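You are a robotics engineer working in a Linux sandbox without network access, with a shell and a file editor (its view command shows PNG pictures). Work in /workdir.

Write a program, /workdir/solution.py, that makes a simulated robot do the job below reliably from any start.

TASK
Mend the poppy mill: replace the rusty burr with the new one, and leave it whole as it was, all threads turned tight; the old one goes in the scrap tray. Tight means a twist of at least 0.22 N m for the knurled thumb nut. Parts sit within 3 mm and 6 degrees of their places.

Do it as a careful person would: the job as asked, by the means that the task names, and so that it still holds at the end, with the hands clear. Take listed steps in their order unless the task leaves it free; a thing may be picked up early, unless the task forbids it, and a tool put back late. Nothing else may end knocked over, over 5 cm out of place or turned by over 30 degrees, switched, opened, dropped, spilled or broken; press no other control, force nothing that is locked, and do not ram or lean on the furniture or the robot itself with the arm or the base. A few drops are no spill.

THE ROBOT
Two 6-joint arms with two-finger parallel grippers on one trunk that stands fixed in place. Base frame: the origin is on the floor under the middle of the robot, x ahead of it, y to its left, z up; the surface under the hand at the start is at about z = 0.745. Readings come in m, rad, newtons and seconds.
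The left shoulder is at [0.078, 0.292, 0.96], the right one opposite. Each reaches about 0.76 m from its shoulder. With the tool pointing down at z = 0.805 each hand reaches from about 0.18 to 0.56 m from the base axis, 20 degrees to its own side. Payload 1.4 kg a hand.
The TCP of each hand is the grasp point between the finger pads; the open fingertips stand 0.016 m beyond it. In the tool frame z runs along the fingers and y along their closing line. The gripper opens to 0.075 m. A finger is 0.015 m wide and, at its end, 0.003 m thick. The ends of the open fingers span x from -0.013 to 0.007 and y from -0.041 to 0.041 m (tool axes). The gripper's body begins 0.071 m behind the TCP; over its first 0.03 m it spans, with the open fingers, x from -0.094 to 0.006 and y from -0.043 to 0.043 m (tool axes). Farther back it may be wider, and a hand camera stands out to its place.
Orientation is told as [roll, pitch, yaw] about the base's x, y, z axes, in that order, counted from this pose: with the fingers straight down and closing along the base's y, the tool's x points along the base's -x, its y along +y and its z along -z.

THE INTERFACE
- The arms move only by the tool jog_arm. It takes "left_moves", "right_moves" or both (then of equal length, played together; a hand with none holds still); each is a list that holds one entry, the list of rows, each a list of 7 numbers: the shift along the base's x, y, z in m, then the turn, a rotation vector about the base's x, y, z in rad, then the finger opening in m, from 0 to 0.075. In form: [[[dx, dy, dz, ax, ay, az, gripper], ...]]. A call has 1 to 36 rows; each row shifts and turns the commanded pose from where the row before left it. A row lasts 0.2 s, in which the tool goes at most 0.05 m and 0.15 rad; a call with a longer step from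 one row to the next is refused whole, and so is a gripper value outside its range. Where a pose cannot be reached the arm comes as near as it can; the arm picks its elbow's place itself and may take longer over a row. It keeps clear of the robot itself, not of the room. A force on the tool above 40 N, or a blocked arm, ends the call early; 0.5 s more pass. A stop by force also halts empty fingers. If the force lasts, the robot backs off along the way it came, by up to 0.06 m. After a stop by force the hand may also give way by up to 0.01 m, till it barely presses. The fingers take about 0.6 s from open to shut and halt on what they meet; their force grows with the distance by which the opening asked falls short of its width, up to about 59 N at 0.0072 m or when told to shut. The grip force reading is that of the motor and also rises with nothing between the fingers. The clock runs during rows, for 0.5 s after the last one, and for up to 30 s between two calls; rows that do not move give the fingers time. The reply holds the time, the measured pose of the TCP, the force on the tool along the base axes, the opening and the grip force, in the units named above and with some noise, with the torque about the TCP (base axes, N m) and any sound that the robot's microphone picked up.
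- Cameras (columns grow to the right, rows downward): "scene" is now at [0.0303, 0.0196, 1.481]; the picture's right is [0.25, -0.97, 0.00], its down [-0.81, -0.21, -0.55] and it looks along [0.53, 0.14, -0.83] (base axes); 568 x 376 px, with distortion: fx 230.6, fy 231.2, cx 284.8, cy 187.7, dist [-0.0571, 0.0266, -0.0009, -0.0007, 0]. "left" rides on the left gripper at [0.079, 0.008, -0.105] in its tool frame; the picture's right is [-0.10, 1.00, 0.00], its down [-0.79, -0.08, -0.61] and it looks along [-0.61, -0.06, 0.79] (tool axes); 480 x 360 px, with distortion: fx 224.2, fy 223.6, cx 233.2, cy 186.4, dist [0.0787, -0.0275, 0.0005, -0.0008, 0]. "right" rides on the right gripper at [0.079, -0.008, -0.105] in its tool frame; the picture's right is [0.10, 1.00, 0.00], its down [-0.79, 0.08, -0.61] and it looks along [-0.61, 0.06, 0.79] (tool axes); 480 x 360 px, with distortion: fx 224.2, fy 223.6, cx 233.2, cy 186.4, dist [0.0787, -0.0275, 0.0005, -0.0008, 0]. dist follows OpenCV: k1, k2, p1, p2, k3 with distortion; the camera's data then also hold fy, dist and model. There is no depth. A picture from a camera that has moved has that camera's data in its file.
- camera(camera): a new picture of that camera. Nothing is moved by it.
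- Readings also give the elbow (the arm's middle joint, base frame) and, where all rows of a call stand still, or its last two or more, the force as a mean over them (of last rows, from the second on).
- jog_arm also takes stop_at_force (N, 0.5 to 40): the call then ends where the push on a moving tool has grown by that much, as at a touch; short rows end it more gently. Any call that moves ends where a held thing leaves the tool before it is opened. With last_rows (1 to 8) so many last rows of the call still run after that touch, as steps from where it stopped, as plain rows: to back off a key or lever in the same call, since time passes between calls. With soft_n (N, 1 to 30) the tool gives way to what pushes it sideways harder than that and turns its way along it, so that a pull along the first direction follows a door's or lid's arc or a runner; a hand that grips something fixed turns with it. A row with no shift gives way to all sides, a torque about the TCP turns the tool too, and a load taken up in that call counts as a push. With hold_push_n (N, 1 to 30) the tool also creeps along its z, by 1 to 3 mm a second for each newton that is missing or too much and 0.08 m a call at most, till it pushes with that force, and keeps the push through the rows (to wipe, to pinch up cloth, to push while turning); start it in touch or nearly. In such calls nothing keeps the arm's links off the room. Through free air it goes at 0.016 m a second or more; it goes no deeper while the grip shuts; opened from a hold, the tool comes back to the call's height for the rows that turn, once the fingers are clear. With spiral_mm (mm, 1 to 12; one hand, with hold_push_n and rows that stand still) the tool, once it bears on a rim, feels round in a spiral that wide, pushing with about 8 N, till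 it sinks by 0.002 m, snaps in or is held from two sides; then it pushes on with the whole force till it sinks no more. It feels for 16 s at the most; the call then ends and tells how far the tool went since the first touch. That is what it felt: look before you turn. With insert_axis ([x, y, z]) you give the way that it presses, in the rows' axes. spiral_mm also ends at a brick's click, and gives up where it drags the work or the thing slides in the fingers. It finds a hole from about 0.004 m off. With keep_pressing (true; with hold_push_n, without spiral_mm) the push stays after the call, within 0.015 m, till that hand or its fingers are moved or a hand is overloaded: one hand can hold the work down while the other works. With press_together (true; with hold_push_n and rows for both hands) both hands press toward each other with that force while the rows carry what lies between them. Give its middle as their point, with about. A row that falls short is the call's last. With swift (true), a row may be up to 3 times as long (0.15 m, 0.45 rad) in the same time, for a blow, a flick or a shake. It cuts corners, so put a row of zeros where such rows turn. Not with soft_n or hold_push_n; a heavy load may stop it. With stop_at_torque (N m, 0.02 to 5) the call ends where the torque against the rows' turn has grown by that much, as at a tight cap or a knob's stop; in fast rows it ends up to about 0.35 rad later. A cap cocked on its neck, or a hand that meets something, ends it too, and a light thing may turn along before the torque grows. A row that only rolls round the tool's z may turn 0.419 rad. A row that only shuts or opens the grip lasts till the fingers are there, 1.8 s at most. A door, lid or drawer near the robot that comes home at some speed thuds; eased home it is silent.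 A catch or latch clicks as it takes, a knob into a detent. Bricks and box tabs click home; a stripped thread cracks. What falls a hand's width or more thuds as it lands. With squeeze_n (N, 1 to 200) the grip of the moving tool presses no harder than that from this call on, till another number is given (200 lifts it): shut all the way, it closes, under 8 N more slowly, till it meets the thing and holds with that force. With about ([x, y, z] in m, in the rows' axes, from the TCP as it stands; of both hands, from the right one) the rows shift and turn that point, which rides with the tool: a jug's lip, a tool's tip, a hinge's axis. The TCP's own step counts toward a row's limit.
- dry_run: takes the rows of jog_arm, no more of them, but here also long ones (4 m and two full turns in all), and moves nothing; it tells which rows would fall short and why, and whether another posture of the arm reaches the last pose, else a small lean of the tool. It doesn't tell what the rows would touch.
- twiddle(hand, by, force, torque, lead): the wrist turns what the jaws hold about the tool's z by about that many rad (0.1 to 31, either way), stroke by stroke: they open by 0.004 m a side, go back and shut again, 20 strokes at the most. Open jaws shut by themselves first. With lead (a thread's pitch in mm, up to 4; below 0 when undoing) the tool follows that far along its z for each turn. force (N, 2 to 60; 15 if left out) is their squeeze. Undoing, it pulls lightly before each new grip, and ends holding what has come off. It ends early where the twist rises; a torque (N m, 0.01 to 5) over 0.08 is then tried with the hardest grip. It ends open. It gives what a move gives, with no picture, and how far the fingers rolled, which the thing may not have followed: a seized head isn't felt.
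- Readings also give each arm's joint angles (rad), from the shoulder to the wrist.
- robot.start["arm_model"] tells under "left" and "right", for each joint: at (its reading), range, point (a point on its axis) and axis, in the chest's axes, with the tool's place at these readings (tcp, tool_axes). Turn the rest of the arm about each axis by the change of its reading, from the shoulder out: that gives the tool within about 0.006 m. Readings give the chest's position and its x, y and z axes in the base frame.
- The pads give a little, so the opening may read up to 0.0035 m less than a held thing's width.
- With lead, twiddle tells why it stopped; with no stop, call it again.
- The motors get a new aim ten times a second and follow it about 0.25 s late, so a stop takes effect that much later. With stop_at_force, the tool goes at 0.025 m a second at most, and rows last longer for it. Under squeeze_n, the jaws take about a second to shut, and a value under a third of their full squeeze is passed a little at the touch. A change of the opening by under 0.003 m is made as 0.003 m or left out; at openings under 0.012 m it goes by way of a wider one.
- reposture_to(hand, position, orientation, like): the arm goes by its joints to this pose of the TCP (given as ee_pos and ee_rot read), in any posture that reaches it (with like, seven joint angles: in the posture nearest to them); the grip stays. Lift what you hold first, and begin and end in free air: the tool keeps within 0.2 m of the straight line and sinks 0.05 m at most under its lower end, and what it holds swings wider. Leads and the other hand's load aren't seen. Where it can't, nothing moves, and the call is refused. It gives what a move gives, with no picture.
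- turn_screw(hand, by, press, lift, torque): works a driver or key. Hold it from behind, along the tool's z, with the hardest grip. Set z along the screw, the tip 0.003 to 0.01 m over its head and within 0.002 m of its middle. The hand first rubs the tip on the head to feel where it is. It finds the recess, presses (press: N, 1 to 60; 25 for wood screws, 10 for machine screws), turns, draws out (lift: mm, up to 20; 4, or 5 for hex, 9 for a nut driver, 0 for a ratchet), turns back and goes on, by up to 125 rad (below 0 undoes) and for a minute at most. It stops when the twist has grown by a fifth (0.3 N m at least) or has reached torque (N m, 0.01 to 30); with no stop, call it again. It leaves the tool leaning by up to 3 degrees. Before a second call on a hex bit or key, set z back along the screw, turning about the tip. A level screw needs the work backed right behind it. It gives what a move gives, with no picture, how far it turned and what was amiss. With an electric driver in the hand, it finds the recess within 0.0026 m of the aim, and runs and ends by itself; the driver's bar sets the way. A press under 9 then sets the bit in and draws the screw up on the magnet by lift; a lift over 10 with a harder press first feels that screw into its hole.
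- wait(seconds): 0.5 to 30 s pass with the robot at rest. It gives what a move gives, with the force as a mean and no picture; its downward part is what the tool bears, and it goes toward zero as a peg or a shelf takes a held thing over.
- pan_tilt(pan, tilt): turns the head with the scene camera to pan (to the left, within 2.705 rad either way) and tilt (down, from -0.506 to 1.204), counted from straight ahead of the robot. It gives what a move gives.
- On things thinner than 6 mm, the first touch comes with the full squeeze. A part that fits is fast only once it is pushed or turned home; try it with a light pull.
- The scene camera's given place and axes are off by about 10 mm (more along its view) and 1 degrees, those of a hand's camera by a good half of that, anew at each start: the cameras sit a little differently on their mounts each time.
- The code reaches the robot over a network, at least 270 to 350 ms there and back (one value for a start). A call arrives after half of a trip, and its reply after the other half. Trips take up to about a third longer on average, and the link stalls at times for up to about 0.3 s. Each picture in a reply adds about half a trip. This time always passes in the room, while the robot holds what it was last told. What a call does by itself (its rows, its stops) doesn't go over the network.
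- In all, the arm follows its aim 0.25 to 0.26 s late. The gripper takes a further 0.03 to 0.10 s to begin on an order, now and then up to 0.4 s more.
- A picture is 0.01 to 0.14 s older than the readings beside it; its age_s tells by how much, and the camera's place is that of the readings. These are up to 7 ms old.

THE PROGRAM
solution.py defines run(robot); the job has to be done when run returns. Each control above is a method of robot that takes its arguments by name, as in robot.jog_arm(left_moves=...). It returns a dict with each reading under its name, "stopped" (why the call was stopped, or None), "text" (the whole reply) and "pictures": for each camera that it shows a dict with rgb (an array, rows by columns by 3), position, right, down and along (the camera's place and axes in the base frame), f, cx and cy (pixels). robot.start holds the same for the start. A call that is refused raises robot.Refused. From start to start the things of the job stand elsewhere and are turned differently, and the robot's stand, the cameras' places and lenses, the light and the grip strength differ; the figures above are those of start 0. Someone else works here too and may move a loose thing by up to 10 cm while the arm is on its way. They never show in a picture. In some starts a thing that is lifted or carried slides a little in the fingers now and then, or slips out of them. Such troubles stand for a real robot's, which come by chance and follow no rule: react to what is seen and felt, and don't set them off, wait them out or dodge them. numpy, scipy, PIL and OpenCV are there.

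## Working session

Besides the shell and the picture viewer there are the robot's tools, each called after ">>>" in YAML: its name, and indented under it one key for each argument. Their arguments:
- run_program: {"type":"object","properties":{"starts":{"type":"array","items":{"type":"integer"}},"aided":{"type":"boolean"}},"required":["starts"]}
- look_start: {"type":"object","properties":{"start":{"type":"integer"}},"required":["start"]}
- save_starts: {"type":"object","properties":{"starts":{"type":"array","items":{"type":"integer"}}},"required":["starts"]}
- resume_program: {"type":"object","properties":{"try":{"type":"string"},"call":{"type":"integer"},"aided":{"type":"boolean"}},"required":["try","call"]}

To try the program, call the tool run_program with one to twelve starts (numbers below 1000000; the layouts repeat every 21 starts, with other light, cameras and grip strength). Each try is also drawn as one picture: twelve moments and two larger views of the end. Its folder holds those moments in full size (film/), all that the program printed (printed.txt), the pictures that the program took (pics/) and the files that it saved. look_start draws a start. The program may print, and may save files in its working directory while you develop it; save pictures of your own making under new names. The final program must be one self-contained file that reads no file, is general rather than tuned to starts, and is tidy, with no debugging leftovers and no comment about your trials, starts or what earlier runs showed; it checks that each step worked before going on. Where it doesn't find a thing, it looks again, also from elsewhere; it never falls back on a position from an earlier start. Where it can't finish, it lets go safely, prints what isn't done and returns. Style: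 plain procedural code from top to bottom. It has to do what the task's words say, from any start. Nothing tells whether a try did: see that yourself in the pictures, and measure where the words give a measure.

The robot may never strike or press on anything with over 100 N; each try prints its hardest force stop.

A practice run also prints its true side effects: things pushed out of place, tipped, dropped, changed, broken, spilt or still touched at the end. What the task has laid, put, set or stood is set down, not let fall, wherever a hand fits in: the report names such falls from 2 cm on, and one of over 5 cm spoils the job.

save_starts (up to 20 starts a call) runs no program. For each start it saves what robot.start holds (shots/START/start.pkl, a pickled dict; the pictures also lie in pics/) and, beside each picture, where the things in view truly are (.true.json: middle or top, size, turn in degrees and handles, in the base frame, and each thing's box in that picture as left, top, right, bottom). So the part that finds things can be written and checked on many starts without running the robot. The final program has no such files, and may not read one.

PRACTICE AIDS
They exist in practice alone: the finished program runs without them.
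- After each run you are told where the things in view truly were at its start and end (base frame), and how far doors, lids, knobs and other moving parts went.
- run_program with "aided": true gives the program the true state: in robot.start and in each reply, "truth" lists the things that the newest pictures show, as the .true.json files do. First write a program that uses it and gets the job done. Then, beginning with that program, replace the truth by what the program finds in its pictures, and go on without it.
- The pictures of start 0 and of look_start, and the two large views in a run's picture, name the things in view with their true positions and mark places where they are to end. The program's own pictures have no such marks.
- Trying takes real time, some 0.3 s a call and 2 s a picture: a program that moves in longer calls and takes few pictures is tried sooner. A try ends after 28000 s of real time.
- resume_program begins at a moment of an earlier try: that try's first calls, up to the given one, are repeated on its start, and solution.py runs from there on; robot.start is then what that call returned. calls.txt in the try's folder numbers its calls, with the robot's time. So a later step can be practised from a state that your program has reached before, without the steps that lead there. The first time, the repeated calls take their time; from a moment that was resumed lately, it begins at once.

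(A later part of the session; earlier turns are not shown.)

```bash
cd /workdir; cat > t_bore.py <<'E'
import sys,glob,dev,numpy as np,cv2,exp_cap,os,hooks,mont
from dev import *
ims=[]
for f in sorted(glob.glob('runs/047_*')):
    if not any(f.endswith('start%d'%s) for s in (0,3,9,2,17)): continue
    sol=dev.load(open(f+'/sol.py').read()); old=dev.records(f); r=dev.Robot(None,old,0)
    def main(sol,r):
        fn=sol.shows_bore
        def g(view,part):
            o=fn(view,part); c=sol.pixels(view,part.p+.0155*sol.UP); u,v=c.round().astype(int)
            im=np.clip(view.rgb[:,:,::-1],0,255).astype(np.uint8); im=cv2.copyMakeBorder(im,40,40,40,40,0)[v:v+80,u:u+80]; im=cv2.resize(im,None,fx=4,fy=4,interpolation=cv2.INTER_CUBIC)
            for rad in(.002,.0063):
                for a,b in sol.pixels(view,part.p+sol.circle(12)*rad+.0155*sol.UP): cv2.circle(im,(int((a-u+40.5)*4),int((b-v+40.5)*4)),1,(0,255,255),-1)
            cv2.putText(im,f"{f[-7:]} n{r.n} tilt {r.truth['axle cap']['tilt']}",(2,14),0,.45,(255,255,255),1); ims.append(im); return o
        sol.shows_bore=g; exp_cap.main(sol,r)
    dev.play(sol,r,open('/tmp/replay.txt','w'),None,main,keep=False)
mont.mont(ims,'/tmp/bore.png',5)
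E
OMP_NUM_THREADS=1 python t_bore.py
```

```text
[(0, 21), (180, 7)]
['there is no way to lay', (0, 12), 'there is no way to lay', (0, 12)]
['there is no way to lay', (0, 12), 'there is no way to lay', (0, 12)]
[(0, 21), (0, 56)]
[(0, 17), (0, 86)]
```

View /tmp/bore.png

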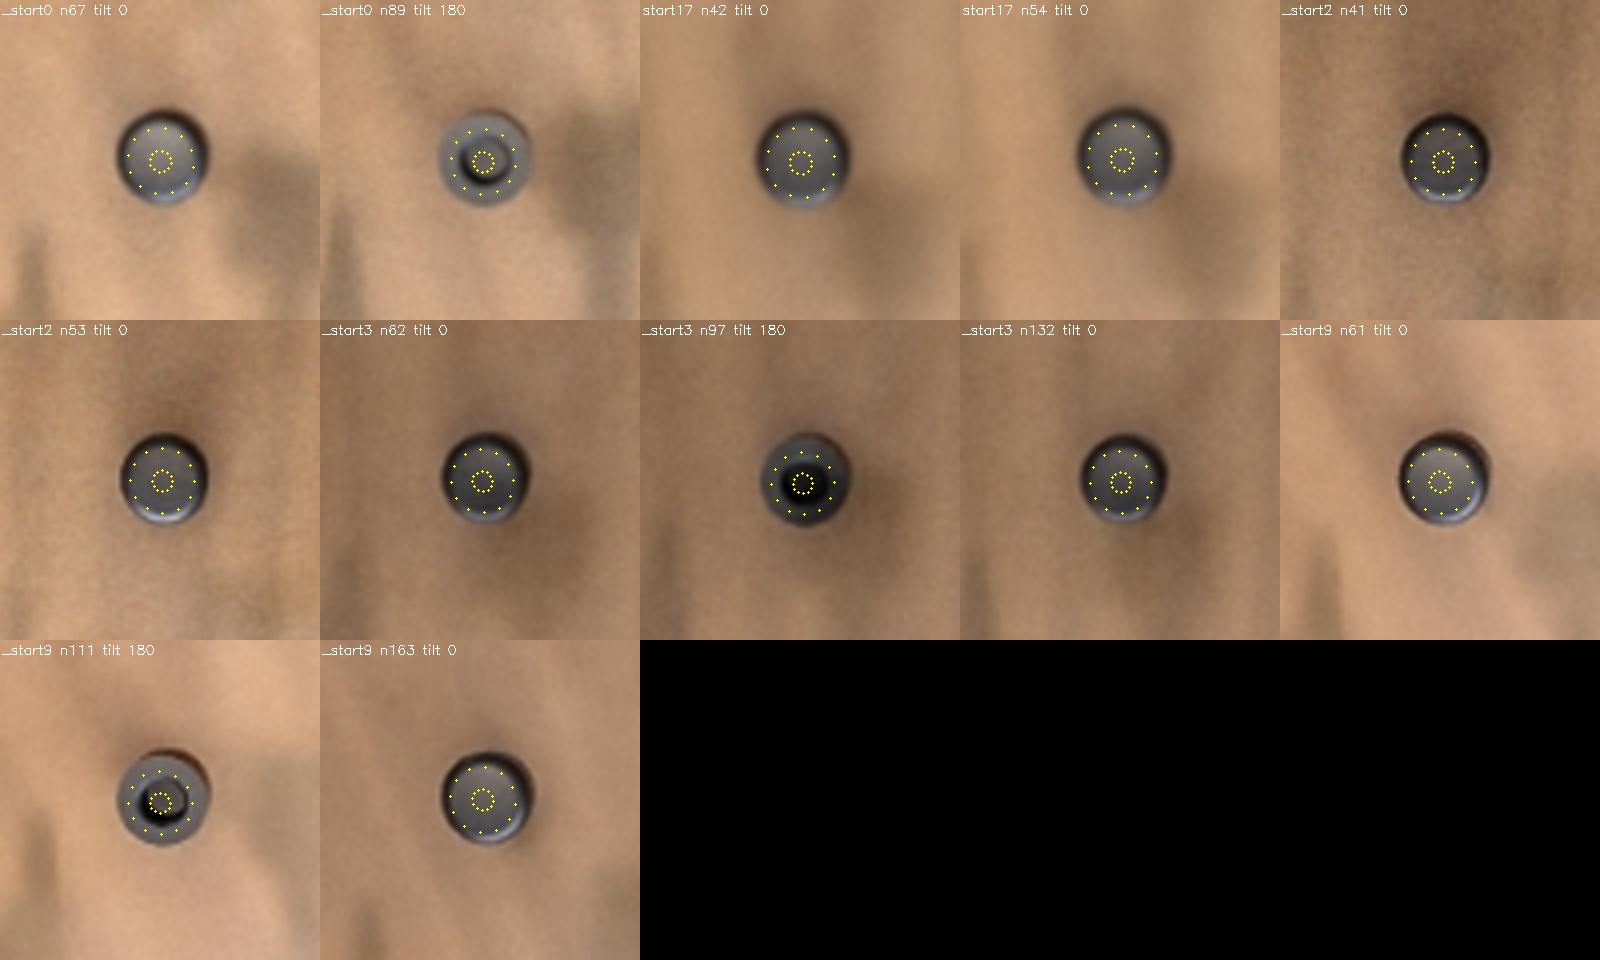

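```bash
cd /workdir; cat > t_bore.py <<'E'
import sys,glob,dev,numpy as np,cv2,exp_cap,os,hooks,mont,pickle
from dev import *
out=[]
for f in sorted(glob.glob('runs/047_*')):
    sol=dev.load(open(f+'/sol.py').read()); old=dev.records(f); r=dev.Robot(None,old,0)
    def main(sol,r):
        fn=sol.shows_bore
        def g(view,part):
            o=fn(view,part)
            v={rad:sol.sample(view.logs,sol.pixels(view,part.p+sol.circle(24)*rad/1000+.0155*sol.UP)).mean(-1) for rad in(2,3,3.3,3.6,5.2,5.6,6.3)}
            out.append((r.truth['axle cap']['tilt'],f[-7:],[np.percentile(v[a]-v[b],q) for a,b in((3,5.6),(3.3,5.6),(3.3,6.3),(3.6,5.6)) for q in (25,50)]))
            return o
        sol.shows_bore=g; exp_cap.main(sol,r)
    dev.play(sol,r,open('/tmp/replay.txt','w'),None,main,keep=False)
np.set_printoptions(precision=2)
for t,f,v in sorted(out): print(t,f,np.array(v))
E
OMP_NUM_THREADS=1 python t_bore.py | tail -22
```

```text
['there is no way to lay', (0, 12), 'there is no way to lay', (0, 12)]
[(0, 21), (0, 56)]
['there is no way to lay', (0, 12), 'there is no way to lay', (0, 12)]
[(0, 17), (0, 86)]
0 _start0 [-0.    0.05 -0.01  0.05  0.01  0.07 -0.01  0.04]
0 _start2 [-0.02  0.01 -0.01  0.01 -0.08  0.1  -0.01  0.03]
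0 _start2 [-0.01  0.02 -0.01  0.02 -0.08  0.04 -0.    0.02]
0 _start3 [-0.05  0.03 -0.04  0.03 -0.07  0.02 -0.03  0.02]
0 _start3 [-0.05  0.01 -0.04 -0.   -0.08 -0.   -0.04 -0.01]
0 _start7 [-0.04  0.08 -0.04  0.06  0.02  0.08 -0.03  0.05]
0 _start7 [-0.02  0.07 -0.02  0.06  0.03  0.1  -0.01  0.05]
0 _start9 [-0.02  0.04 -0.02  0.04  0.03  0.06 -0.02  0.03]
0 _start9 [-0.02  0.03 -0.02  0.03  0.03  0.08 -0.02  0.03]
0 start12 [-0.01  0.05 -0.01  0.04  0.02  0.1  -0.01  0.03]
0 start12 [-0.01  0.04  0.    0.04 -0.    0.07  0.    0.03]
0 start17 [-0.02  0.03 -0.01  0.03 -0.    0.08 -0.01  0.02]
0 start17 [-0.01  0.04 -0.02  0.04 -0.03  0.1  -0.03  0.03]
0 tart104 [-0.03  0.03 -0.02  0.02 -0.05  0.06 -0.01  0.02]
0 tart104 [-0.01  0.03 -0.01  0.04 -0.04  0.05 -0.01  0.03]
180 _start0 [-0.59 -0.22 -0.78 -0.26 -0.83 -0.31 -0.89 -0.3 ]
180 _start3 [-1.18 -0.84 -1.26 -0.85 -1.29 -0.84 -1.26 -0.83]
180 _start9 [-1.89 -0.57 -1.75 -0.76 -1.72 -0.79 -1.48 -0.82]
```

```bash
cd /workdir; python - <<'E'
from ed import *
func('shows_bore','''
def shows_bore(view, part):
    """Whether a part's upper face has the dark ring of a bore in it."""
    within, without = (sample(view.logs, pixels(view, part.p + circle(24) * radius + part.bands[-1, 3] * UP)).mean(-1)
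                       for radius in (3.3 * MM, 5.6 * MM))
    return np.percentile(within - without, 25) < -0.3
''')
E
cat > exp_col.py <<'E'
import numpy as np
from exp_cap import tilt
def main(sol,r):
    """take off the cap, nut and collar; turn the collar and nut over by hand; then let the program deal with them"""
    sol.set_up(r); W=sol.world; res=[]
    for step,parts,_ in sol.plan()[:4]:
        if not sol.attempt(step,parts): return
    for part,name in ((W.collar,'thrust collar'),(W.nut,'knurled thumb nut')):
        n=r.n
        try:
            sol.tumble(part); n=r.n; sol.stand_up(part); res.append((part.name,tilt(r,name),r.n-n))
        except sol.Trouble as e:
            res.append(str(e)); sol.recover([part]); res.append((part.name,tilt(r,name),r.n-n))
    print(res)
    sol.world.hopper.place='mill'
    for step,parts,_ in sol.plan()[11:]:
        if not sol.attempt(step,parts): return
    print('done',[(k,tilt(r,k)) for k in('thrust collar','knurled thumb nut','axle cap')])
E
./go.sh "main=exp_col.main" "import exp_col"; cat solution.py
```

```text
import sys
sys.path.insert(0,'/workdir')
import dev
import exp_col
def run(robot):
    dev.run(robot,main=exp_col.main)
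```

>>> run_program:
  starts: [1,2,5,7,12,17]
  aided: true

```text
start 1: the program ran to its end; ended at 855 s after 433 calls; force stops 0; side effects: none; picture: runs/048_start1/film.png
truly, at the start (base frame, m): poppy mill foot middle [0.456, 0.171, 0.821], turned -109.0 degrees; new burr middle [0.5, 0.398, 0.757], turned -30.0 degrees; dark runner middle [0.456, 0.171, 0.809], turned -109.0 degrees; brass hopper middle [0.456, 0.171, 0.837], turned -109.0 degrees; mill crank middle [0.445, 0.14, 0.868], turned -109.0 degrees; thrust collar middle [0.456, 0.171, 0.867], turned -109.0 degrees; knurled thumb nut middle [0.456, 0.171, 0.88], turned -109.0 degrees; axle cap middle [0.456, 0.171, 0.896], turned -109.0 degrees; rusty burr middle [0.456, 0.171, 0.793], turned -109.0 degrees; scrap top [0.504, -0.092, 0.749], turned -102.0 degrees; serviette middle [0.544, -0.363, 0.766], its own corners [[0.512, -0.341, 0.746], [0.521, -0.447, 0.746], [0.634, -0.363, 0.757], [0.534, -0.266, 0.746]], 22% lying open; scrap tray middle [0.504, -0.092, 0.756], turned -102.0 degrees; spares board middle [0.527, 0.38, 0.75], turned -79.0 degrees
truly, at the end (base frame, m): poppy mill foot middle [0.456, 0.171, 0.821], turned -109.0 degrees; new burr middle [0.5, 0.398, 0.757], turned -30.0 degrees; dark runner middle [0.456, 0.171, 0.809], turned -109.0 degrees; brass hopper middle [0.456, 0.171, 0.837], turned -110.0 degrees; mill crank middle [0.443, 0.14, 0.868], turned -112.0 degrees; thrust collar middle [0.456, 0.171, 0.867], turned 55.0 degrees; knurled thumb nut middle [0.456, 0.171, 0.88], turned -49.0 degrees; axle cap middle [0.456, 0.171, 0.896], turned -109.0 degrees; rusty burr middle [0.456, 0.171, 0.793], turned -109.0 degrees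; scrap top [0.504, -0.092, 0.749], turned -102.0 degrees; spares board middle [0.527, 0.38, 0.75], turned -79.0 degrees; serviette middle [0.544, -0.363, 0.766], its own corners [[0.512, -0.341, 0.746], [0.521, -0.447, 0.746], [0.634, -0.363, 0.757], [0.534, -0.266, 0.746]], 22% lying open
[('collar', 90, 18), ('nut', 180, 17)]
269 Trouble: the nut was upside down.
290 Trouble: the nut slipped out of the fingers.
done [('thrust collar', 180), ('knurled thumb nut', 0), ('axle cap', 0)]
calls 433 t 854.9 real 1726

start 2: the program ran to its end; ended at 756 s after 391 calls; force stops 0; side effects: none; picture: runs/048_start2/film.png
truly, at the start (base frame, m): poppy mill foot middle [0.309, 0.133, 0.821], turned -77.0 degrees; new burr middle [0.524, 0.298, 0.757], turned -91.0 degrees; dark runner middle [0.309, 0.132, 0.809], turned -77.0 degrees; brass hopper middle [0.309, 0.132, 0.837], turned -77.0 degrees; mill crank middle [0.317, 0.1, 0.868], turned -77.0 degrees; knurled thumb nut middle [0.309, 0.133, 0.88], turned -77.0 degrees; axle cap middle [0.309, 0.133, 0.896], turned -77.0 degrees; rusty burr middle [0.309, 0.132, 0.793], turned -77.0 degrees; scrap top [0.498, -0.144, 0.749], turned -95.0 degrees; serviette middle [0.544, -0.413, 0.766], its own corners [[0.512, -0.391, 0.746], [0.521, -0.497, 0.746], [0.634, -0.413, 0.757], [0.534, -0.316, 0.746]], 22% lying open; scrap tray middle [0.498, -0.144, 0.756], turned -95.0 degrees; spares board middle [0.524, 0.298, 0.75], turned -91.0 degrees
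truly, at the end (base frame, m): poppy mill foot middle [0.309, 0.133, 0.821], turned -77.0 degrees; new burr middle [0.524, 0.298, 0.757], turned -91.0 degrees; dark runner middle [0.309, 0.132, 0.809], turned -77.0 degrees; brass hopper middle [0.31, 0.133, 0.837], turned -77.0 degrees; mill crank middle [0.316, 0.1, 0.868], turned -79.0 degrees; thrust collar middle [0.31, 0.133, 0.867], turned 27.0 degrees; knurled thumb nut middle [0.309, 0.133, 0.88], turned -60.0 degrees; axle cap middle [0.309, 0.133, 0.896], turned -66.0 degrees; rusty burr middle [0.309, 0.132, 0.793], turned -77.0 degrees; scrap top [0.498, -0.144, 0.749], turned -95.0 degrees; serviette middle [0.544, -0.413, 0.766], its own corners [[0.512, -0.391, 0.746], [0.521, -0.497, 0.746], [0.634, -0.413, 0.757], [0.534, -0.316, 0.746]], 22% lying open; spares board middle [0.524, 0.298, 0.75], turned -91.0 degrees; blue shorts middle [0.589, 0.625, 0.78], its own corners (two of the hem, then the upper outer ends) [[0.548, 0.633, 0.746], [0.56, 0.534, 0.746], [0.671, 0.525, 0.75], [0.702, 0.653, 0.748]], the middle of its top edge [0.617, 0.561, 0.746], 18% lying open
[('collar', 180, 17), ('nut', 90, 19)]
257 Trouble: the nut was upside down.
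done [('thrust collar', 180), ('knurled thumb nut', 0), ('axle cap', 0)]
calls 391 t 756.2 real 1550

start 5: the program ran to its end; ended at 1231 s after 579 calls; force stops 0; side effects: none; picture: runs/048_start5/film.png
truly, at the start (base frame, m): poppy mill foot middle [0.504, 0.134, 0.821], turned -103.0 degrees; new burr middle [0.534, 0.31, 0.757], turned -107.0 degrees; dark runner middle [0.504, 0.134, 0.809], turned -103.0 degrees; brass hopper middle [0.504, 0.134, 0.837], turned -103.0 degrees; mill crank middle [0.497, 0.101, 0.868], turned -103.0 degrees; thrust collar middle [0.504, 0.134, 0.867], turned -103.0 degrees; knurled thumb nut middle [0.504, 0.134, 0.88], turned -103.0 degrees; axle cap middle [0.504, 0.134, 0.896], turned -103.0 degrees; rusty burr middle [0.504, 0.134, 0.793], turned -103.0 degrees; scrap top [0.536, -0.087, 0.749], turned -65.0 degrees; scrap tray middle [0.536, -0.087, 0.756], turned -65.0 degrees; spares board middle [0.534, 0.31, 0.75], turned -107.0 degrees
truly, at the end (base frame, m): poppy mill foot middle [0.504, 0.134, 0.821], turned -103.0 degrees; new burr middle [0.534, 0.31, 0.757], turned -107.0 degrees; dark runner middle [0.504, 0.134, 0.809], turned -103.0 degrees; brass hopper middle [0.504, 0.134, 0.837], turned -103.0 degrees; mill crank middle [0.496, 0.101, 0.868], turned -103.0 degrees; thrust collar middle [0.504, 0.134, 0.868], turned 68.0 degrees; knurled thumb nut middle [0.324, 0.114, 0.752], turned 165.0 degrees; axle cap middle [0.41, 0.161, 0.754], turned -90.0 degrees; rusty burr middle [0.504, 0.134, 0.793], turned -103.0 degrees; scrap top [0.536, -0.087, 0.749], turned -65.0 degrees; serviette middle [0.544, -0.363, 0.766], its own corners [[0.512, -0.341, 0.746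], [0.521, -0.447, 0.746], [0.634, -0.363, 0.757], [0.534, -0.266, 0.746]], 22% lying open; spares board middle [0.534, 0.31, 0.75], turned -107.0 degrees; blue shorts middle [0.589, 0.675, 0.78], its own corners (two of the hem, then the upper outer ends) [[0.548, 0.683, 0.746], [0.56, 0.584, 0.746], [0.671, 0.575, 0.75], [0.702, 0.703, 0.748]], the middle of its top edge [0.617, 0.611, 0.746], 18% lying open
[('collar', 180, 17), ('nut', 90, 18)]
329 Trouble: the nut was upside down.
379 Trouble: the nut cannot be stood up.
429 Trouble: the nut cannot be stood up.
479 Trouble: the nut cannot be stood up.
529 Trouble: the nut cannot be stood up.
579 Trouble: the nut cannot be stood up.
calls 579 t 1230.5 real 1974

start 7: the program ran to its end; ended at 663 s after 338 calls; force stops 1, the hardest at 44 N; side effects: none; picture: runs/048_start7/film.png
truly, at the start (base frame, m): poppy mill foot middle [0.38, 0.061, 0.821], turned -102.0 degrees; new burr middle [0.552, 0.265, 0.757], turned 34.0 degrees; dark runner middle [0.38, 0.061, 0.809], turned -102.0 degrees; brass hopper middle [0.38, 0.061, 0.837], turned -102.0 degrees; mill crank middle [0.373, 0.029, 0.868], turned -102.0 degrees; thrust collar middle [0.38, 0.061, 0.867], turned -102.0 degrees; knurled thumb nut middle [0.38, 0.061, 0.88], turned -102.0 degrees; axle cap middle [0.38, 0.061, 0.896], turned -102.0 degrees; rusty burr middle [0.38, 0.061, 0.793], turned -102.0 degrees; scrap top [0.545, -0.127, 0.749], turned -98.0 degrees; spares board middle [0.528, 0.271, 0.75], turned -113.0 degrees; scrap tray middle [0.545, -0.127, 0.756], turned -98.0 degrees
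truly, at the end (base frame, m): poppy mill foot middle [0.379, 0.063, 0.821], turned -104.0 degrees; new burr middle [0.552, 0.265, 0.757], turned 34.0 degrees; dark runner middle [0.379, 0.063, 0.809], turned -104.0 degrees; brass hopper middle [0.379, 0.063, 0.837], turned -104.0 degrees; mill crank middle [0.369, 0.031, 0.868], turned -107.0 degrees; thrust collar middle [0.379, 0.063, 0.867], turned 2.0 degrees; knurled thumb nut middle [0.379, 0.063, 0.88], turned -97.0 degrees; axle cap middle [0.379, 0.063, 0.896], turned -134.0 degrees; rusty burr middle [0.379, 0.063, 0.793], turned -104.0 degrees; scrap top [0.545, -0.127, 0.749], turned -98.0 degrees; serviette middle [0.544, -0.413, 0.766], its own corners [[0.512, -0.391, 0.746], [0.52, -0.498, 0.746], [0.634, -0.413, 0.757], [0.534, -0.316, 0.746]], 22% lying open; spares board middle [0.528, 0.271, 0.75], turned -113.0 degrees; blue shorts middle [0.589, 0.625, 0.78], its own corners (two of the hem, then the upper outer ends) [[0.548, 0.633, 0.746], [0.56, 0.534, 0.746], [0.671, 0.524, 0.75], [0.702, 0.653, 0.748]], the middle of its top edge [0.618, 0.561, 0.746], 18% lying open
97 Trouble: the collar slipped out of the fingers.
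[('collar', 180, 19), 'the left arm was stopped', ('nut', 0, 34)]
done [('thrust collar', 180), ('knurled thumb nut', 0), ('axle cap', 0)]
calls 338 t 662.5 real 1438

start 12: the program ran to its end; ended at 942 s after 525 calls; force stops 0; side effects: none; picture: runs/048_start12/film.png
truly, at the start (base frame, m): poppy mill foot middle [0.44, -0.034, 0.821], turned -52.0 degrees; new burr middle [0.54, 0.156, 0.757], turned -119.0 degrees; dark runner middle [0.44, -0.034, 0.809], turned -52.0 degrees; brass hopper middle [0.44, -0.034, 0.837], turned -52.0 degrees; mill crank middle [0.461, -0.06, 0.868], turned -52.0 degrees; thrust collar middle [0.44, -0.034, 0.867], turned -52.0 degrees; knurled thumb nut middle [0.44, -0.034, 0.88], turned -52.0 degrees; axle cap middle [0.44, -0.034, 0.896], turned -52.0 degrees; rusty burr middle [0.44, -0.034, 0.793], turned -52.0 degrees; scrap top [0.558, -0.236, 0.749], turned -73.0 degrees; scrap tray middle [0.558, -0.236, 0.756], turned -73.0 degrees; spares board middle [0.527, 0.182, 0.75], turned -99.0 degrees; serviette middle [0.544, -0.513, 0.766], its own corners [[0.512, -0.491, 0.746], [0.52, -0.598, 0.746], [0.634, -0.513, 0.757], [0.534, -0.416, 0.746]], 22% lying open
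truly, at the end (base frame, m): poppy mill foot middle [0.44, -0.034, 0.821], turned -52.0 degrees; new burr middle [0.54, 0.156, 0.757], turned -119.0 degrees; dark runner middle [0.44, -0.034, 0.809], turned -52.0 degrees; brass hopper middle [0.44, -0.034, 0.837], turned -52.0 degrees; mill crank middle [0.459, -0.061, 0.868], turned -55.0 degrees; thrust collar middle [0.44, -0.033, 0.867], turned -67.0 degrees; knurled thumb nut middle [0.44, -0.034, 0.88], turned 159.0 degrees; axle cap middle [0.44, -0.034, 0.896], turned -54.0 degrees; rusty burr middle [0.44, -0.034, 0.793], turned -52.0 degrees; scrap top [0.558, -0.236, 0.749], turned -73.0 degrees; serviette middle [0.544, -0.513, 0.766], its own corners [[0.512, -0.491, 0.746], [0.52, -0.598, 0.746], [0.634, -0.513, 0.757], [0.534, -0.416, 0.746]], 22% lying open; blue shorts middle [0.589, 0.525, 0.78], its own corners (two of the hem, then the upper outer ends) [[0.548, 0.533, 0.746], [0.56, 0.434, 0.746], [0.671, 0.424, 0.75], [0.702, 0.553, 0.748]], the middle of its top edge [0.618, 0.461, 0.746], 18% lying open
[('collar', 0, 17), ('nut', 180, 17)]
323 Trouble: the nut was upside down.
done [('thrust collar', 0), ('knurled thumb nut', 0), ('axle cap', 0)]
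calls 525 t 941.5 real 1882

start 17: the program ran to its end; ended at 631 s after 296 calls; force stops 0; side effects: none; picture: runs/048_start17/film.png
truly, at the start (base frame, m): poppy mill foot middle [0.522, 0.173, 0.821], turned -101.0 degrees; new burr middle [0.563, 0.379, 0.757], turned -42.0 degrees; dark runner middle [0.522, 0.173, 0.809], turned -101.0 degrees; brass hopper middle [0.522, 0.173, 0.837], turned -101.0 degrees; mill crank middle [0.516, 0.14, 0.868], turned -101.0 degrees; thrust collar middle [0.522, 0.173, 0.867], turned -101.0 degrees; knurled thumb nut middle [0.522, 0.173, 0.88], turned -101.0 degrees; axle cap middle [0.522, 0.173, 0.896], turned -101.0 degrees; rusty burr middle [0.522, 0.173, 0.793], turned -101.0 degrees; scrap top [0.564, -0.051, 0.749], turned -115.0 degrees; serviette middle [0.594, -0.363, 0.766], its own corners [[0.562, -0.341, 0.746], [0.571, -0.447, 0.746], [0.684, -0.363, 0.757], [0.584, -0.266, 0.746]], 22% lying open; scrap tray middle [0.564, -0.051, 0.756], turned -115.0 degrees; spares board middle [0.576, 0.382, 0.75], turned -58.0 degrees
truly, at the end (base frame, m): 
EXC Trouble('the nut cannot be stood up')
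calls 296 t 630.6 real 1163
```

```bash
cd /workdir; for s in 1 2 5 7 12 17; do echo "== $s"; grep -E "tipped|Trouble|!!|> tumble|=== step|PRINT" runs/048_start$s/log.txt | grep -v EXC | awk '$1>=70' | cut -c1-150 | head -34; done
```

```text
== 1
96 211 === step 3
116 240 > tumble collar
132 276 tipped True tilt 90 collar [-194.8 -24.9 12.] yaw=-102.8 ERR=[4.2 -2.9 1.] true -14,90
132 276 > tumble collar
148 311 tipped False tilt 0 collar [-191.2 -19.6 6.] yaw=-102.4
148 311 > tumble nut
163 341 tipped True tilt 90 nut [-168.6 180.7 17.8] yaw=-95.4 ERR=[0.4 4.7 0.8] true -6,90
163 341 > tumble nut
178 376 tipped False tilt 0 nut [-171.3 176.3 7.] yaw=84.0 ERR=[1.7 -5.7 -0.] true 174,180
178 376 === step 4
205 414 === step 5
232 456 > tumble nut
251 491 tipped True tilt 90 nut [-169.6 175.3 17.8] yaw=-95.2 ERR=[-0.6 0.3 0.8] true 174,90
251 491 > tumble nut
269 523 tipped False tilt 0 nut [-172.2 178.8 7.] yaw=83.9 ERR=[1.8 -4.2 -0.] true 169,180
269 PRINT Trouble: the nut was upside down.
281 553 tipped False tilt 0 nut [-174.5 181.9 7.] yaw=83.9 ERR=[-0.5 -1.1 -0.] true 169,180
289 568 !! heard: thud | stopped in row 6 (left hand): the held thing left the tool; the commanded pose is now the measured one
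290 PRINT Trouble: the nut slipped out of the fingers.
302 599 tipped False tilt 0 nut [-161.9 181.8 7.] yaw=82.7 ERR=[-52.9 -55.2 -0.] true 76,0
305 606 tipped False tilt 0 nut [-113. 237.2 7.] yaw=82.7 ERR=[-4. 0.2 -0.] true 76,0
327 638 === step 6
406 812 === step 7
423 839 !! heard: snap
430 847 === step 8
== 2
91 201 === step 3
109 226 > tumble collar
124 258 tipped True tilt 90 collar [-21.3 313.1 12.] yaw=115.7 ERR=[-18.3 6.1 1.] true 22,90
124 258 > tumble collar
139 285 tipped False tilt 0 collar [-17.8 304.5 6.] yaw=116.5 ERR=[-16.8 1.5 -0.] true 93,180
139 285 > tumble nut
157 323 tipped True tilt 90 nut [40.5 266.5 17.8] yaw=89.2 ERR=[-15.5 3.5 0.8] true -4,90
157 323 > tumble nut
174 353 tipped False tilt 0 nut [37.6 264. 7.] yaw=90.9
174 353 === step 4
196 384 === step 5
223 425 > tumble nut
242 465 tipped True tilt 90 nut [43.4 270.9 17.8] yaw=86.9 ERR=[-15.6 7.9 0.8] true -7,90
242 465 > tumble nut
257 492 tipped False tilt 0 nut [41.5 263.4 7.] yaw=90.7 ERR=[-14.5 5.4 -0.] true 68,0
257 PRINT Trouble: the nut was upside down.
269 522 tipped False tilt 0 nut [40.6 265.1 7.] yaw=90.7 ERR=[-15.4 7.1 -0.] true 68,0
294 557 === step 6
364 712 === step 7
384 744 !! heard: snap
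388 749 === step 8
== 5
116 233 === step 3
130 255 > tumble collar
145 289 tipped True tilt 90 collar [-177.6 12.5 12.] yaw=-97.7 ERR=[0.4 -0.5 1.] true -8,90
145 289 > tumble collar
160 322 tipped False tilt 0 collar [-174.8 18.4 6.] yaw=-98.2 ERR=[3.2 0.4 -0.] true 59,180
160 322 > tumble nut
180 362 tipped True tilt 90 nut [-193.6 118.3 17.8] yaw=75.0 ERR=[-1.6 -4.7 0.8] true -15,90
180 362 > tumble nut
196 390 tipped False tilt 0 nut [-197.5 117. 7.] yaw=75.6
196 390 === step 4
221 426 === step 5
275 501 > tumble nut
311 571 tipped True tilt 90 nut [-180.5 -42.7 17.8] yaw=-109.6 ERR=[0.5 -1.7 0.8] true 160,90
311 571 > tumble nut
329 607 tipped False tilt 0 nut [-177. -22.2 7.] yaw=-104.5 ERR=[3. -2.2 -0.] true 165,0
329 PRINT Trouble: the nut was upside down.
341 637 tipped False tilt 0 nut [-178.1 -22.1 7.] yaw=-104.5 ERR=[1.9 -2.1 -0.] true 165,0
343 642 tipped False tilt 0 nut [-178.1 -22.1 7.] yaw=-104.5 ERR=[1.9 -2.1 -0.] true 165,0
346 649 tipped False tilt 0 nut [-179.7 -22.2 7.] yaw=-104.5 ERR=[0.3 -2.2 -0.] true 165,0
348 654 tipped False tilt 0 nut [-179.7 -22.2 7.] yaw=-104.5 ERR=[0.3 -2.2 -0.] true 165,0
351 662 tipped False tilt 0 nut [-179.8 -22.5 7.] yaw=-104.5 ERR=[0.2 -2.5 -0.] true 165,0
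353 667 tipped False tilt 0 nut [-179.8 -22.5 7.] yaw=-104.5 ERR=[0.2 -2.5 -0.] true 165,0
356 675 tipped False tilt 0 nut [-180.9 -21.7 7.] yaw=-104.5 ERR=[-0.9 -1.7 -0.] true 165,0
358 680 tipped False tilt 0 nut [-180.9 -21.7 7.] yaw=-104.5 ERR=[-0.9 -1.7 -0.] true 165,0
361 688 tipped False tilt 0 nut [-180.1 -21.7 7.] yaw=-104.5 ERR=[-0.1 -1.7 -0.] true 165,0
363 693 tipped False tilt 0 nut [-180.1 -21.7 7.] yaw=-104.5 ERR=[-0.1 -1.7 -0.] true 165,0
366 701 tipped False tilt 0 nut [-180. -21.7 7.] yaw=-104.5 ERR=[0. -1.7 -0.] true 165,0
368 706 tipped False tilt 0 nut [-180. -21.7 7.] yaw=-104.5 ERR=[0. -1.7 -0.] true 165,0
371 713 tipped False tilt 0 nut [-180.7 -21.6 7.] yaw=-104.5 ERR=[-0.7 -1.6 -0.] true 165,0
373 718 tipped False tilt 0 nut [-180.7 -21.6 7.] yaw=-104.5 ERR=[-0.7 -1.6 -0.] true 165,0
376 726 tipped False tilt 0 nut [-180.4 -22. 7.] yaw=-104.5 ERR=[-0.4 -2. -0.] true 165,0
378 731 tipped False tilt 0 nut [-180.4 -22. 7.] yaw=-104.5 ERR=[-0.4 -2. -0.] true 165,0
379 PRINT Trouble: the nut cannot be stood up.
391 761 tipped False tilt 0 nut [-180.8 -21.8 7.] yaw=-104.5 ERR=[-0.8 -1.8 -0.] true 165,0
== 7
91 201 === step 3
97 PRINT Trouble: the collar slipped out of the fingers.
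121 259 > tumble collar
136 286 tipped True tilt 90 collar [-96.8 201.5 12.] yaw=64.4 ERR=[2.2 3.5 1.] true -26,90
136 286 > tumble collar
153 317 tipped False tilt 0 collar [-98. 189.7 6.] yaw=64.9 ERR=[-0. -4.3 -0.] true 42,180
153 317 > tumble nut
174 349 !! stopped in row 1 (left hand): the force on the tool passed its limit at 44 N (the readings are from after the stop); the commanded pose is 
187 380 tipped False tilt 0 nut [-64.3 131.6 7.] yaw=16.2 ERR=[-1.3 1.6 -0.] true 3,0
187 380 === step 4
213 416 === step 5
237 449 === step 6
311 613 === step 7
331 651 !! heard: snap
335 655 === step 8
== 12
132 256 === step 3
153 286 > tumble collar
174 326 tipped True tilt 90 collar [-140.2 200.2 12.] yaw=-120.1 ERR=[4.8 2.2 1.] true -29,90
174 326 > tumble collar
189 354 tipped False tilt 0 collar [-156.7 179.7 6.] yaw=52.5 ERR=[3.3 -0.3 -0.] true -66,0
189 354 > tumble nut
204 388 tipped True tilt 90 nut [-116. 240.3 17.8] yaw=-113.2 ERR=[7. 6.3 0.8] true 158,90
204 388 > tumble nut
219 421 tipped False tilt 0 nut [-118.5 243.8 7.] yaw=68.1 ERR=[4.5 0.8 -0.] true -56,180
219 421 === step 4
258 472 === step 5
288 517 > tumble nut
307 556 tipped True tilt 90 nut [-149.8 122.7 17.8] yaw=66.1 ERR=[3.2 1.7 0.8] true -23,90
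307 556 > tumble nut
323 588 tipped False tilt 0 nut [-154.4 122.2 7.] yaw=-112.1 ERR=[4.6 0.2 -0.] true -130,0
323 PRINT Trouble: the nut was upside down.
335 619 tipped False tilt 0 nut [-155.2 123.6 7.] yaw=-112.1 ERR=[3.8 1.6 -0.] true -130,0
363 656 === step 6
469 865 === step 7
517 928 !! heard: snap
522 933 === step 8
== 17
130 258 === step 3
147 284 > tumble collar
161 313 tipped True tilt 90 collar [-182.1 69.2 12.] yaw=52.2 ERR=[3.9 6.2 1.] true 146,90
161 313 > tumble collar
182 353 tipped False tilt 0 collar [-184.7 57. 6.] yaw=54.0 ERR=[3.3 6. -0.] true 32,0
182 353 > tumble nut
197 388 tipped True tilt 90 nut [-161.7 -22.3 17.8] yaw=-122.2 ERR=[2.3 8.7 0.8] true -30,90
197 388 > tumble nut
213 424 tipped False tilt 0 nut [-158.6 -22.7 7.] yaw=-123.1
215 429 tipped False tilt 0 nut [-158.6 -22.7 7.] yaw=-123.1
218 437 tipped False tilt 0 nut [-159. -22.3 7.] yaw=-123.1
220 442 tipped False tilt 0 nut [-159. -22.3 7.] yaw=-123.1
223 449 tipped False tilt 0 nut [-159.4 -21.8 7.] yaw=-123.1
225 454 tipped False tilt 0 nut [-159.4 -21.8 7.] yaw=-123.1
228 462 tipped False tilt 0 nut [-159.1 -22.2 7.] yaw=-123.1
230 466 tipped False tilt 0 nut [-159.1 -22.2 7.] yaw=-123.1
233 474 tipped False tilt 0 nut [-159.2 -21.9 7.] yaw=-123.1
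235 479 tipped False tilt 0 nut [-159.2 -21.9 7.] yaw=-123.1
238 486 tipped False tilt 0 nut [-158.8 -22.1 7.] yaw=-123.1
240 491 tipped False tilt 0 nut [-158.8 -22.1 7.] yaw=-123.1
243 499 tipped False tilt 0 nut [-159. -22.2 7.] yaw=-123.1
245 504 tipped False tilt 0 nut [-159. -22.2 7.] yaw=-123.1
258 534 tipped False tilt 0 nut [-159.3 -21.9 7.] yaw=-123.1
260 539 tipped False tilt 0 nut [-159.3 -21.9 7.] yaw=-123.1
263 547 tipped False tilt 0 nut [-158.7 -22. 7.] yaw=-123.1
265 552 tipped False tilt 0 nut [-158.7 -22. 7.] yaw=-123.1
268 559 tipped False tilt 0 nut [-158.3 -22.3 7.] yaw=-123.1
270 564 tipped False tilt 0 nut [-158.3 -22.3 7.] yaw=-123.1
273 572 tipped False tilt 0 nut [-158.6 -22.4 7.] yaw=-123.1
275 577 tipped False tilt 0 nut [-158.6 -22.4 7.] yaw=-123.1
278 584 tipped False tilt 0 nut [-159.1 -21.5 7.] yaw=-123.1
280 589 tipped False tilt 0 nut [-159.1 -21.5 7.] yaw=-123.1
283 597 tipped False tilt 0 nut [-159.5 -21.9 7.] yaw=-123.1
285 602 tipped False tilt 0 nut [-159.5 -21.9 7.] yaw=-123.1
```

```bash
cd /workdir; f(){ echo "== $1"; awk -v A=$2 -v B=$3 '$1>=A && $1<=B' runs/048_start$1/log.txt | grep -vE "creep|nudge" | cut -c1-170; }; f 1 232 269; f 7 153 176
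```

```text
== 1
232 456 table True share=0.86 n=65 d=[-0.6 -3.4 -1.8][0. 0. 0.] sweep=0.80 | nut [-92.6 96.2 7.] yaw=65.5 ERR=[1.4 -1.8 -0.] true 160,180
232 456 > tumble nut
232 456 > pick_up left nut 
233 461 drive p=[-94.6 95.1 44.3] yaw=81 w=74.7 miss [-2. -1.1 0.3] 
233 461 > find_on_table left nut
234 461 table True share=0.70 n=71 d=[-0.9 -3.2 -3.5][0.4 -0. -0.] sweep=0.56 | nut [-93.3 93.4 7.] yaw=65.5 ERR=[0.7 -4.6 -0.] true 160,180
234 461 > reach_down left [376. 275. 12.] 0.002
235 464 drive p=[-91.3 93.1 17.3] yaw=81 w=56.7 miss [-1.4 1. 0.3] 
242 472 fingers 0.0 p=[-89.2 94. 12.9] yaw=81 w=34.5
242 472 grasp True w=34.5
243 474 drive p=[-90.2 94.1 27.4] yaw=81 w=34.5 miss [-0.8 0.1 -0.2] z=14.5 
244 480 drive p=[-172.5 178.5 24.7] yaw=84 w=34.5 miss [-2.8 0.1 0.7] z=12.7 
245 482 drive push 2.5 p=[-172.4 175.5 20.6] yaw=84 w=34.5 miss [-2.8 -2.9 9.3] z=8.6 F=8.3
246 484 drive push 7 p=[-172.9 175.8 20.3] yaw=84 w=34.5 miss [-0.5 0.3 -0.3] z=8.4 F=5.2
247 484 fingers 0.0 p=[-172.4 175.4 21.4] yaw=84 w=34.5
248 486 fingers 0.057 p=[-172.2 175.5 21.5] yaw=84 w=57.3
249 488 drive p=[-170.5 176.4 54.5] yaw=84 w=57.3 miss [1.7 0.9 1.] 
249 488 > stand_up nut
250 491 drive p=[-171.8 185.9 59.8] yaw=113 w=75.0 miss [-0.5 1.5 -0.2] 
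251 491 tipped True tilt 90 nut [-169.6 175.3 17.8] yaw=-95.2 ERR=[-0.6 0.3 0.8] true 174,90
251 491 > tumble nut
251 491 > pick_up left nut 
252 496 drive p=[-168.8 170.2 50.4] yaw=85 w=75.0 miss [1.2 -0.1 0.6] 
252 496 > find_on_table left nut
253 496 table True share=0.97 n=40 d=[-0. -2.3 -0.4][0. -0. -0.1] sweep=0.81 | nut [-169.7 173. 17.8] yaw=-95.2 ERR=[-0.7 -2. 0.8] true 174,90
253 496 > reach_down left [300. 349. 18.] 0.002
254 498 drive p=[-165.1 172.2 22.] yaw=85 w=57.0 miss [1.1 1.3 -0.8] 
260 505 fingers 0.0 p=[-172.6 166. 15.9] yaw=85 w=35.1
260 505 grasp True w=35.1
261 506 drive p=[-172.2 166.7 30.6] yaw=85 w=35.1 miss [0.3 0.6 -0.] z=32.6 
262 512 drive p=[-170.3 178.8 24.7] yaw=84 w=35.1 miss [-0.6 0.3 0.7] z=12.7 
263 514 drive push 2.5 p=[-171.9 178.7 9.6] yaw=84 w=35.1 miss [-2.4 0.2 -1.6] z=-2.4 F=3.9
264 515 drive push 7 p=[-172.2 178.9 9.3] yaw=84 w=35.1 miss [-0.3 0.1 -0.3] z=-2.7 F=3.1
265 516 fingers 0.0 p=[-172. 178.7 9.5] yaw=84 w=35.1
266 517 fingers 0.057 p=[-178.3 179.6 10.5] yaw=84 w=57.0
267 518 drive p=[-177.7 179.7 43.6] yaw=84 w=57.0 miss [0.6 0.1 1.1] 
268 523 drive p=[-170.4 187.2 58.7] yaw=114 w=75.0 miss [-0.1 -0.5 -1.3] 
269 523 tipped False tilt 0 nut [-172.2 178.8 7.] yaw=83.9 ERR=[1.8 -4.2 -0.] true 169,180
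269 523 table True share=0.95 n=63 d=[-2.5 3.4 -1.1][0.1 0. -0.] sweep=0.75 | nut [-174.5 181.9 7.] yaw=83.9 ERR=[-0.5 -1.1 -0.] true 169,180
269 523 EXC Trouble('the nut was upside down')
269 PRINT Trouble: the nut was upside down.
269 523 > recover 
269 523 > empty_hand left
== 7
153 317 tipped False tilt 0 collar [-98. 189.7 6.] yaw=64.9 ERR=[-0. -4.3 -0.] true 42,180
153 317 table True share=0.88 n=69 d=[1.9 7.9 -0.5][0.1 -0. -0.1] sweep=1.00 | collar [-96.9 196.5 6.] yaw=64.9 ERR=[1.1 2.5 -0.] true 42,180
153 317 > tumble nut
153 317 > pick_up left nut 
154 321 drive p=[-61. 132.4 43.1] yaw=78 w=75.0 miss [-0.9 1.4 -0.9] 
154 321 > find_on_table left nut
155 321 table False sweep=0.24 | nut [-60.1 131. 7.] yaw=16.2 ERR=[2.9 1. -0.] true 3,0
156 326 drive p=[-137.2 175.5 212.4] yaw=-17 w=75.0 miss [2.5 -1.2 2.4] 
157 326 table True share=0.92 n=71 d=[-4.8 0.4 0.1][-0. 0. 0.1] sweep=0.87 | nut [-64.3 131.6 7.] yaw=16.2 ERR=[-1.3 1.6 -0.] true 3,0
158 331 drive p=[-60.5 131.3 42.9] yaw=78 w=75.0 miss [-0.4 0.3 -1.1] 
158 331 > reach_down left [314. 221. 12.] 0.002
159 332 drive p=[-61.1 130.1 23.4] yaw=78 w=57.0 miss [-1.2 -2. 6.4] 
174 349 !! stopped in row 1 (left hand): the force on the tool passed its limit at 44 N (the readings are from after the stop); the commanded pose is now the measured one
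175 351 EXC Trouble('the left arm was stopped')
175 351 EXC Trouble('the left arm was stopped')
175 351 EXC Trouble('the left arm was stopped')
175 351 > recover 
175 351 > empty_hand left
176 352 fingers 0.062 p=[-58.7 126.4 52.1] yaw=85 w=62.0
```

```bash
cd /workdir; f(){ echo "== $1"; awk -v A=$2 -v B=$3 '$1>=A && $1<=B' runs/048_start$1/log.txt | grep -vE "creep|nudge" | cut -c1-170; }; f 5 339 346; f 17 211 218; ls runs/048_start5/pics | awk -F_ '$1>=338 && $1<=346'; ls runs/048_start17/pics | awk -F_ '$1>=211 && $1<=218'
```

```text
== 5
339 633 mill True share=0.93 n=187 d=[-0.7 1.5 -0.9][0.1 0.2 0.] sweep=0.91 | 
339 633 yaw 0.31928753646421226 hopper [0. 0. 91.5] yaw=-100.7 ERR=[0. 0. -0.5] true -103,0
339 633 yaw 0.4568998774407278 hopper [0. 0. 91.5] yaw=-102.7 ERR=[0. 0. -0.5] true -103,0
339 633 > stand_up nut
340 637 drive p=[-177. -13.6 61.8] yaw=65 w=75.0 miss [-1.3 -1. 1.8] 
341 637 tipped False tilt 0 nut [-178.1 -22.1 7.] yaw=-104.5 ERR=[1.9 -2.1 -0.] true 165,0
341 637 table False sweep=0.34 | nut [-178.1 -22.1 7.] yaw=-104.5 ERR=[1.9 -2.1 -0.] true 165,0
341 637 > find_fallen nut
342 642 drive p=[-270.4 51.8 211.1] yaw=-35 w=75.0 miss [0.1 0.9 1.1] 
343 642 tipped False tilt 0 nut [-178.1 -22.1 7.] yaw=-104.5 ERR=[1.9 -2.1 -0.] true 165,0
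343 642 table True share=0.96 n=71 d=[-1.3 -0.3 2.1][-0. -0.1 0.] sweep=0.90 | nut [-179.7 -22.2 7.] yaw=-104.5 ERR=[0.3 -2.2 -0.] true 165,0
344 645 drive p=[-257.1 327. 216.7] yaw=34 w=75.0 miss [-1.1 -0.9 -3.3] 
345 649 drive p=[-178. -12.2 62.] yaw=65 w=75.0 miss [-0.7 0.5 2.] 
346 649 tipped False tilt 0 nut [-179.7 -22.2 7.] yaw=-104.5 ERR=[0.3 -2.2 -0.] true 165,0
346 649 table False sweep=0.30 | nut [-179.7 -22.2 7.] yaw=-104.5 ERR=[0.3 -2.2 -0.] true 165,0
346 649 > find_fallen nut
== 17
211 417 drive p=[-156.7 -24.4 38.3] yaw=-123 w=57.0 miss [-0.7 0.2 -2.5] 
212 424 drive p=[-161.2 -10.8 59.2] yaw=72 w=75.0 miss [-1.4 0.4 -0.8] 
213 424 tipped False tilt 0 nut [-158.6 -22.7 7.] yaw=-123.1
213 424 table False sweep=0.29 | nut [-158.6 -22.7 7.] yaw=-123.1
213 424 > find_fallen nut
214 429 drive p=[-249.2 47.3 212.6] yaw=-27 w=75.0 miss [1.4 1.5 2.6] 
215 429 tipped False tilt 0 nut [-158.6 -22.7 7.] yaw=-123.1
215 429 table True share=0.90 n=71 d=[-0.5 0.6 -1.][0. 0. -0.] sweep=0.86 | nut [-159. -22.3 7.] yaw=-123.1
216 433 drive p=[-288.7 305.7 216.1] yaw=34 w=75.0 miss [-6.5 -2.5 -3.9] 
217 437 drive p=[-162.4 -11.5 58.2] yaw=72 w=75.0 miss [-2.2 -0.7 -1.8] 
218 437 tipped False tilt 0 nut [-159. -22.3 7.] yaw=-123.1
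218 437 table False sweep=0.28 | nut [-159. -22.3 7.] yaw=-123.1
218 437 > find_fallen nut
339_left.json
339_left.png
218_left.json
218_left.png
```

```bash
cd /workdir; cat > getpic.py <<'E'
import sys,dev,cv2,mont
ims=[]
for a in sys.argv[1:]:
    run,n=a.split(':'); old=dev.records(dev.folder(run)); n0=old[0][1].get('n0',0)
    r=dev.unpack(old[int(n)-n0][2]); im=list(r['pictures'].values())[0]['rgb'][:,:,::-1].copy(); cv2.putText(im,a,(2,14),0,.5,(255,255,255),1); ims.append(im)
mont.mont(ims,'/tmp/pics.png',3)
E
python getpic.py 048_start5:341 048_start17:213 048_start7:155 048_start1:251 048_start1:253 048_start1:269; awk '$1>=157 && $1<=175' runs/048_start7/log.txt | cut -c1-150;  awk '$1>=253 && $1<=261' runs/048_start1/log.txt | cut -c1-150
```

```text
157 326 table True share=0.92 n=71 d=[-4.8 0.4 0.1][-0. 0. 0.1] sweep=0.87 | nut [-64.3 131.6 7.] yaw=16.2 ERR=[-1.3 1.6 -0.] true 3,0
158 331 drive p=[-60.5 131.3 42.9] yaw=78 w=75.0 miss [-0.4 0.3 -1.1] 
158 331 > reach_down left [314. 221. 12.] 0.002
159 332 drive p=[-61.1 130.1 23.4] yaw=78 w=57.0 miss [-1.2 -2. 6.4] 
160 334 creep [0. 10. 0. -25. 18. -5.] p=[-60.9 129.6 22.9] yaw=78 w=57.0
161 335 creep [2. 5. 0. -24. 23. -5.] p=[-61.3 129.2 22.5] yaw=78 w=57.0
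162 336 creep [-0. 5. 0. -23. 21. -0.] p=[-61.3 129.5 22.] yaw=78 w=57.0
163 337 creep [0. 5. 0. -18. 20. 0.] p=[-61.3 129.1 23.1] yaw=78 w=57.0
164 338 creep [0. 6. 0. -21. 24. 0.] p=[-61.5 129.3 22.8] yaw=78 w=57.0
165 339 creep [0. 6. 0. -21. 22. 0.] p=[-61.4 129.5 22.2] yaw=78 w=57.0
166 340 creep [0. 5. 0. -19. 21. 0.] p=[-61.2 129.9 21.8] yaw=78 w=57.0
167 341 creep [0. 6. 0. -18. 17. 0.] p=[-61.2 130.5 21.7] yaw=78 w=57.0
168 342 creep [0. 8. 0. -18. 12. 0.] p=[-61.2 130.4 21.4] yaw=78 w=57.0
168 342 nudge miss [-1.2 -1.7 4.4]
169 343 creep [0. 41. 0. 0. 0. 0.] p=[-64.3 126.2 22.7] yaw=79 w=57.0
170 344 creep [0. 47. 0. 0. 0. 0.] p=[-68.5 122.5 22.4] yaw=80 w=57.0
171 346 creep [0. 45. 0. 0. 0. 0.] p=[-68.4 122.1 25.3] yaw=80 w=56.7
172 346 creep [0. 58. 0. 0. 0. 0.] p=[-66.9 122.8 30.8] yaw=81 w=56.4
173 348 creep [0. 82. 0. 0. 0. 0.] p=[-66. 123.7 38.4] yaw=83 w=56.4
174 349 !! stopped in row 1 (left hand): the force on the tool passed its limit at 44 N (the readings are from after the stop); the commanded pose is 
175 351 EXC Trouble('the left arm was stopped')
175 351 EXC Trouble('the left arm was stopped')
175 351 EXC Trouble('the left arm was stopped')
175 351 > recover 
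175 351 > empty_hand left
253 496 table True share=0.97 n=40 d=[-0. -2.3 -0.4][0. -0. -0.1] sweep=0.81 | nut [-169.7 173. 17.8] yaw=-95.2 ERR=[-0.7 -2. 0.8] true 174,90
253 496 > reach_down left [300. 349. 18.] 0.002
254 498 drive p=[-165.1 172.2 22.] yaw=85 w=57.0 miss [1.1 1.3 -0.8] 
255 499 creep [0. 0. 0. 10. -0. 0.] p=[-164.4 172.5 22.5] yaw=85 w=57.0
256 500 creep [0. 0. 0. 14. -0. 0.] p=[-166. 171.4 23.9] yaw=85 w=57.0
256 500 nudge miss [0.3 0.5 1.1]
257 501 creep [0. 31. 0. 0. 0. 0.] p=[-169.7 168.6 19.7] yaw=85 w=57.0
258 502 creep [0. 10. 0. 0. 0. 0.] p=[-170.1 168.2 19.2] yaw=85 w=57.0
259 503 creep [0. 7. 0. 0. 0. 0.] p=[-172.8 166.1 15.9] yaw=85 w=57.0
260 505 fingers 0.0 p=[-172.6 166. 15.9] yaw=85 w=35.1
260 505 grasp True w=35.1
261 506 drive p=[-172.2 166.7 30.6] yaw=85 w=35.1 miss [0.3 0.6 -0.] z=32.6 
```

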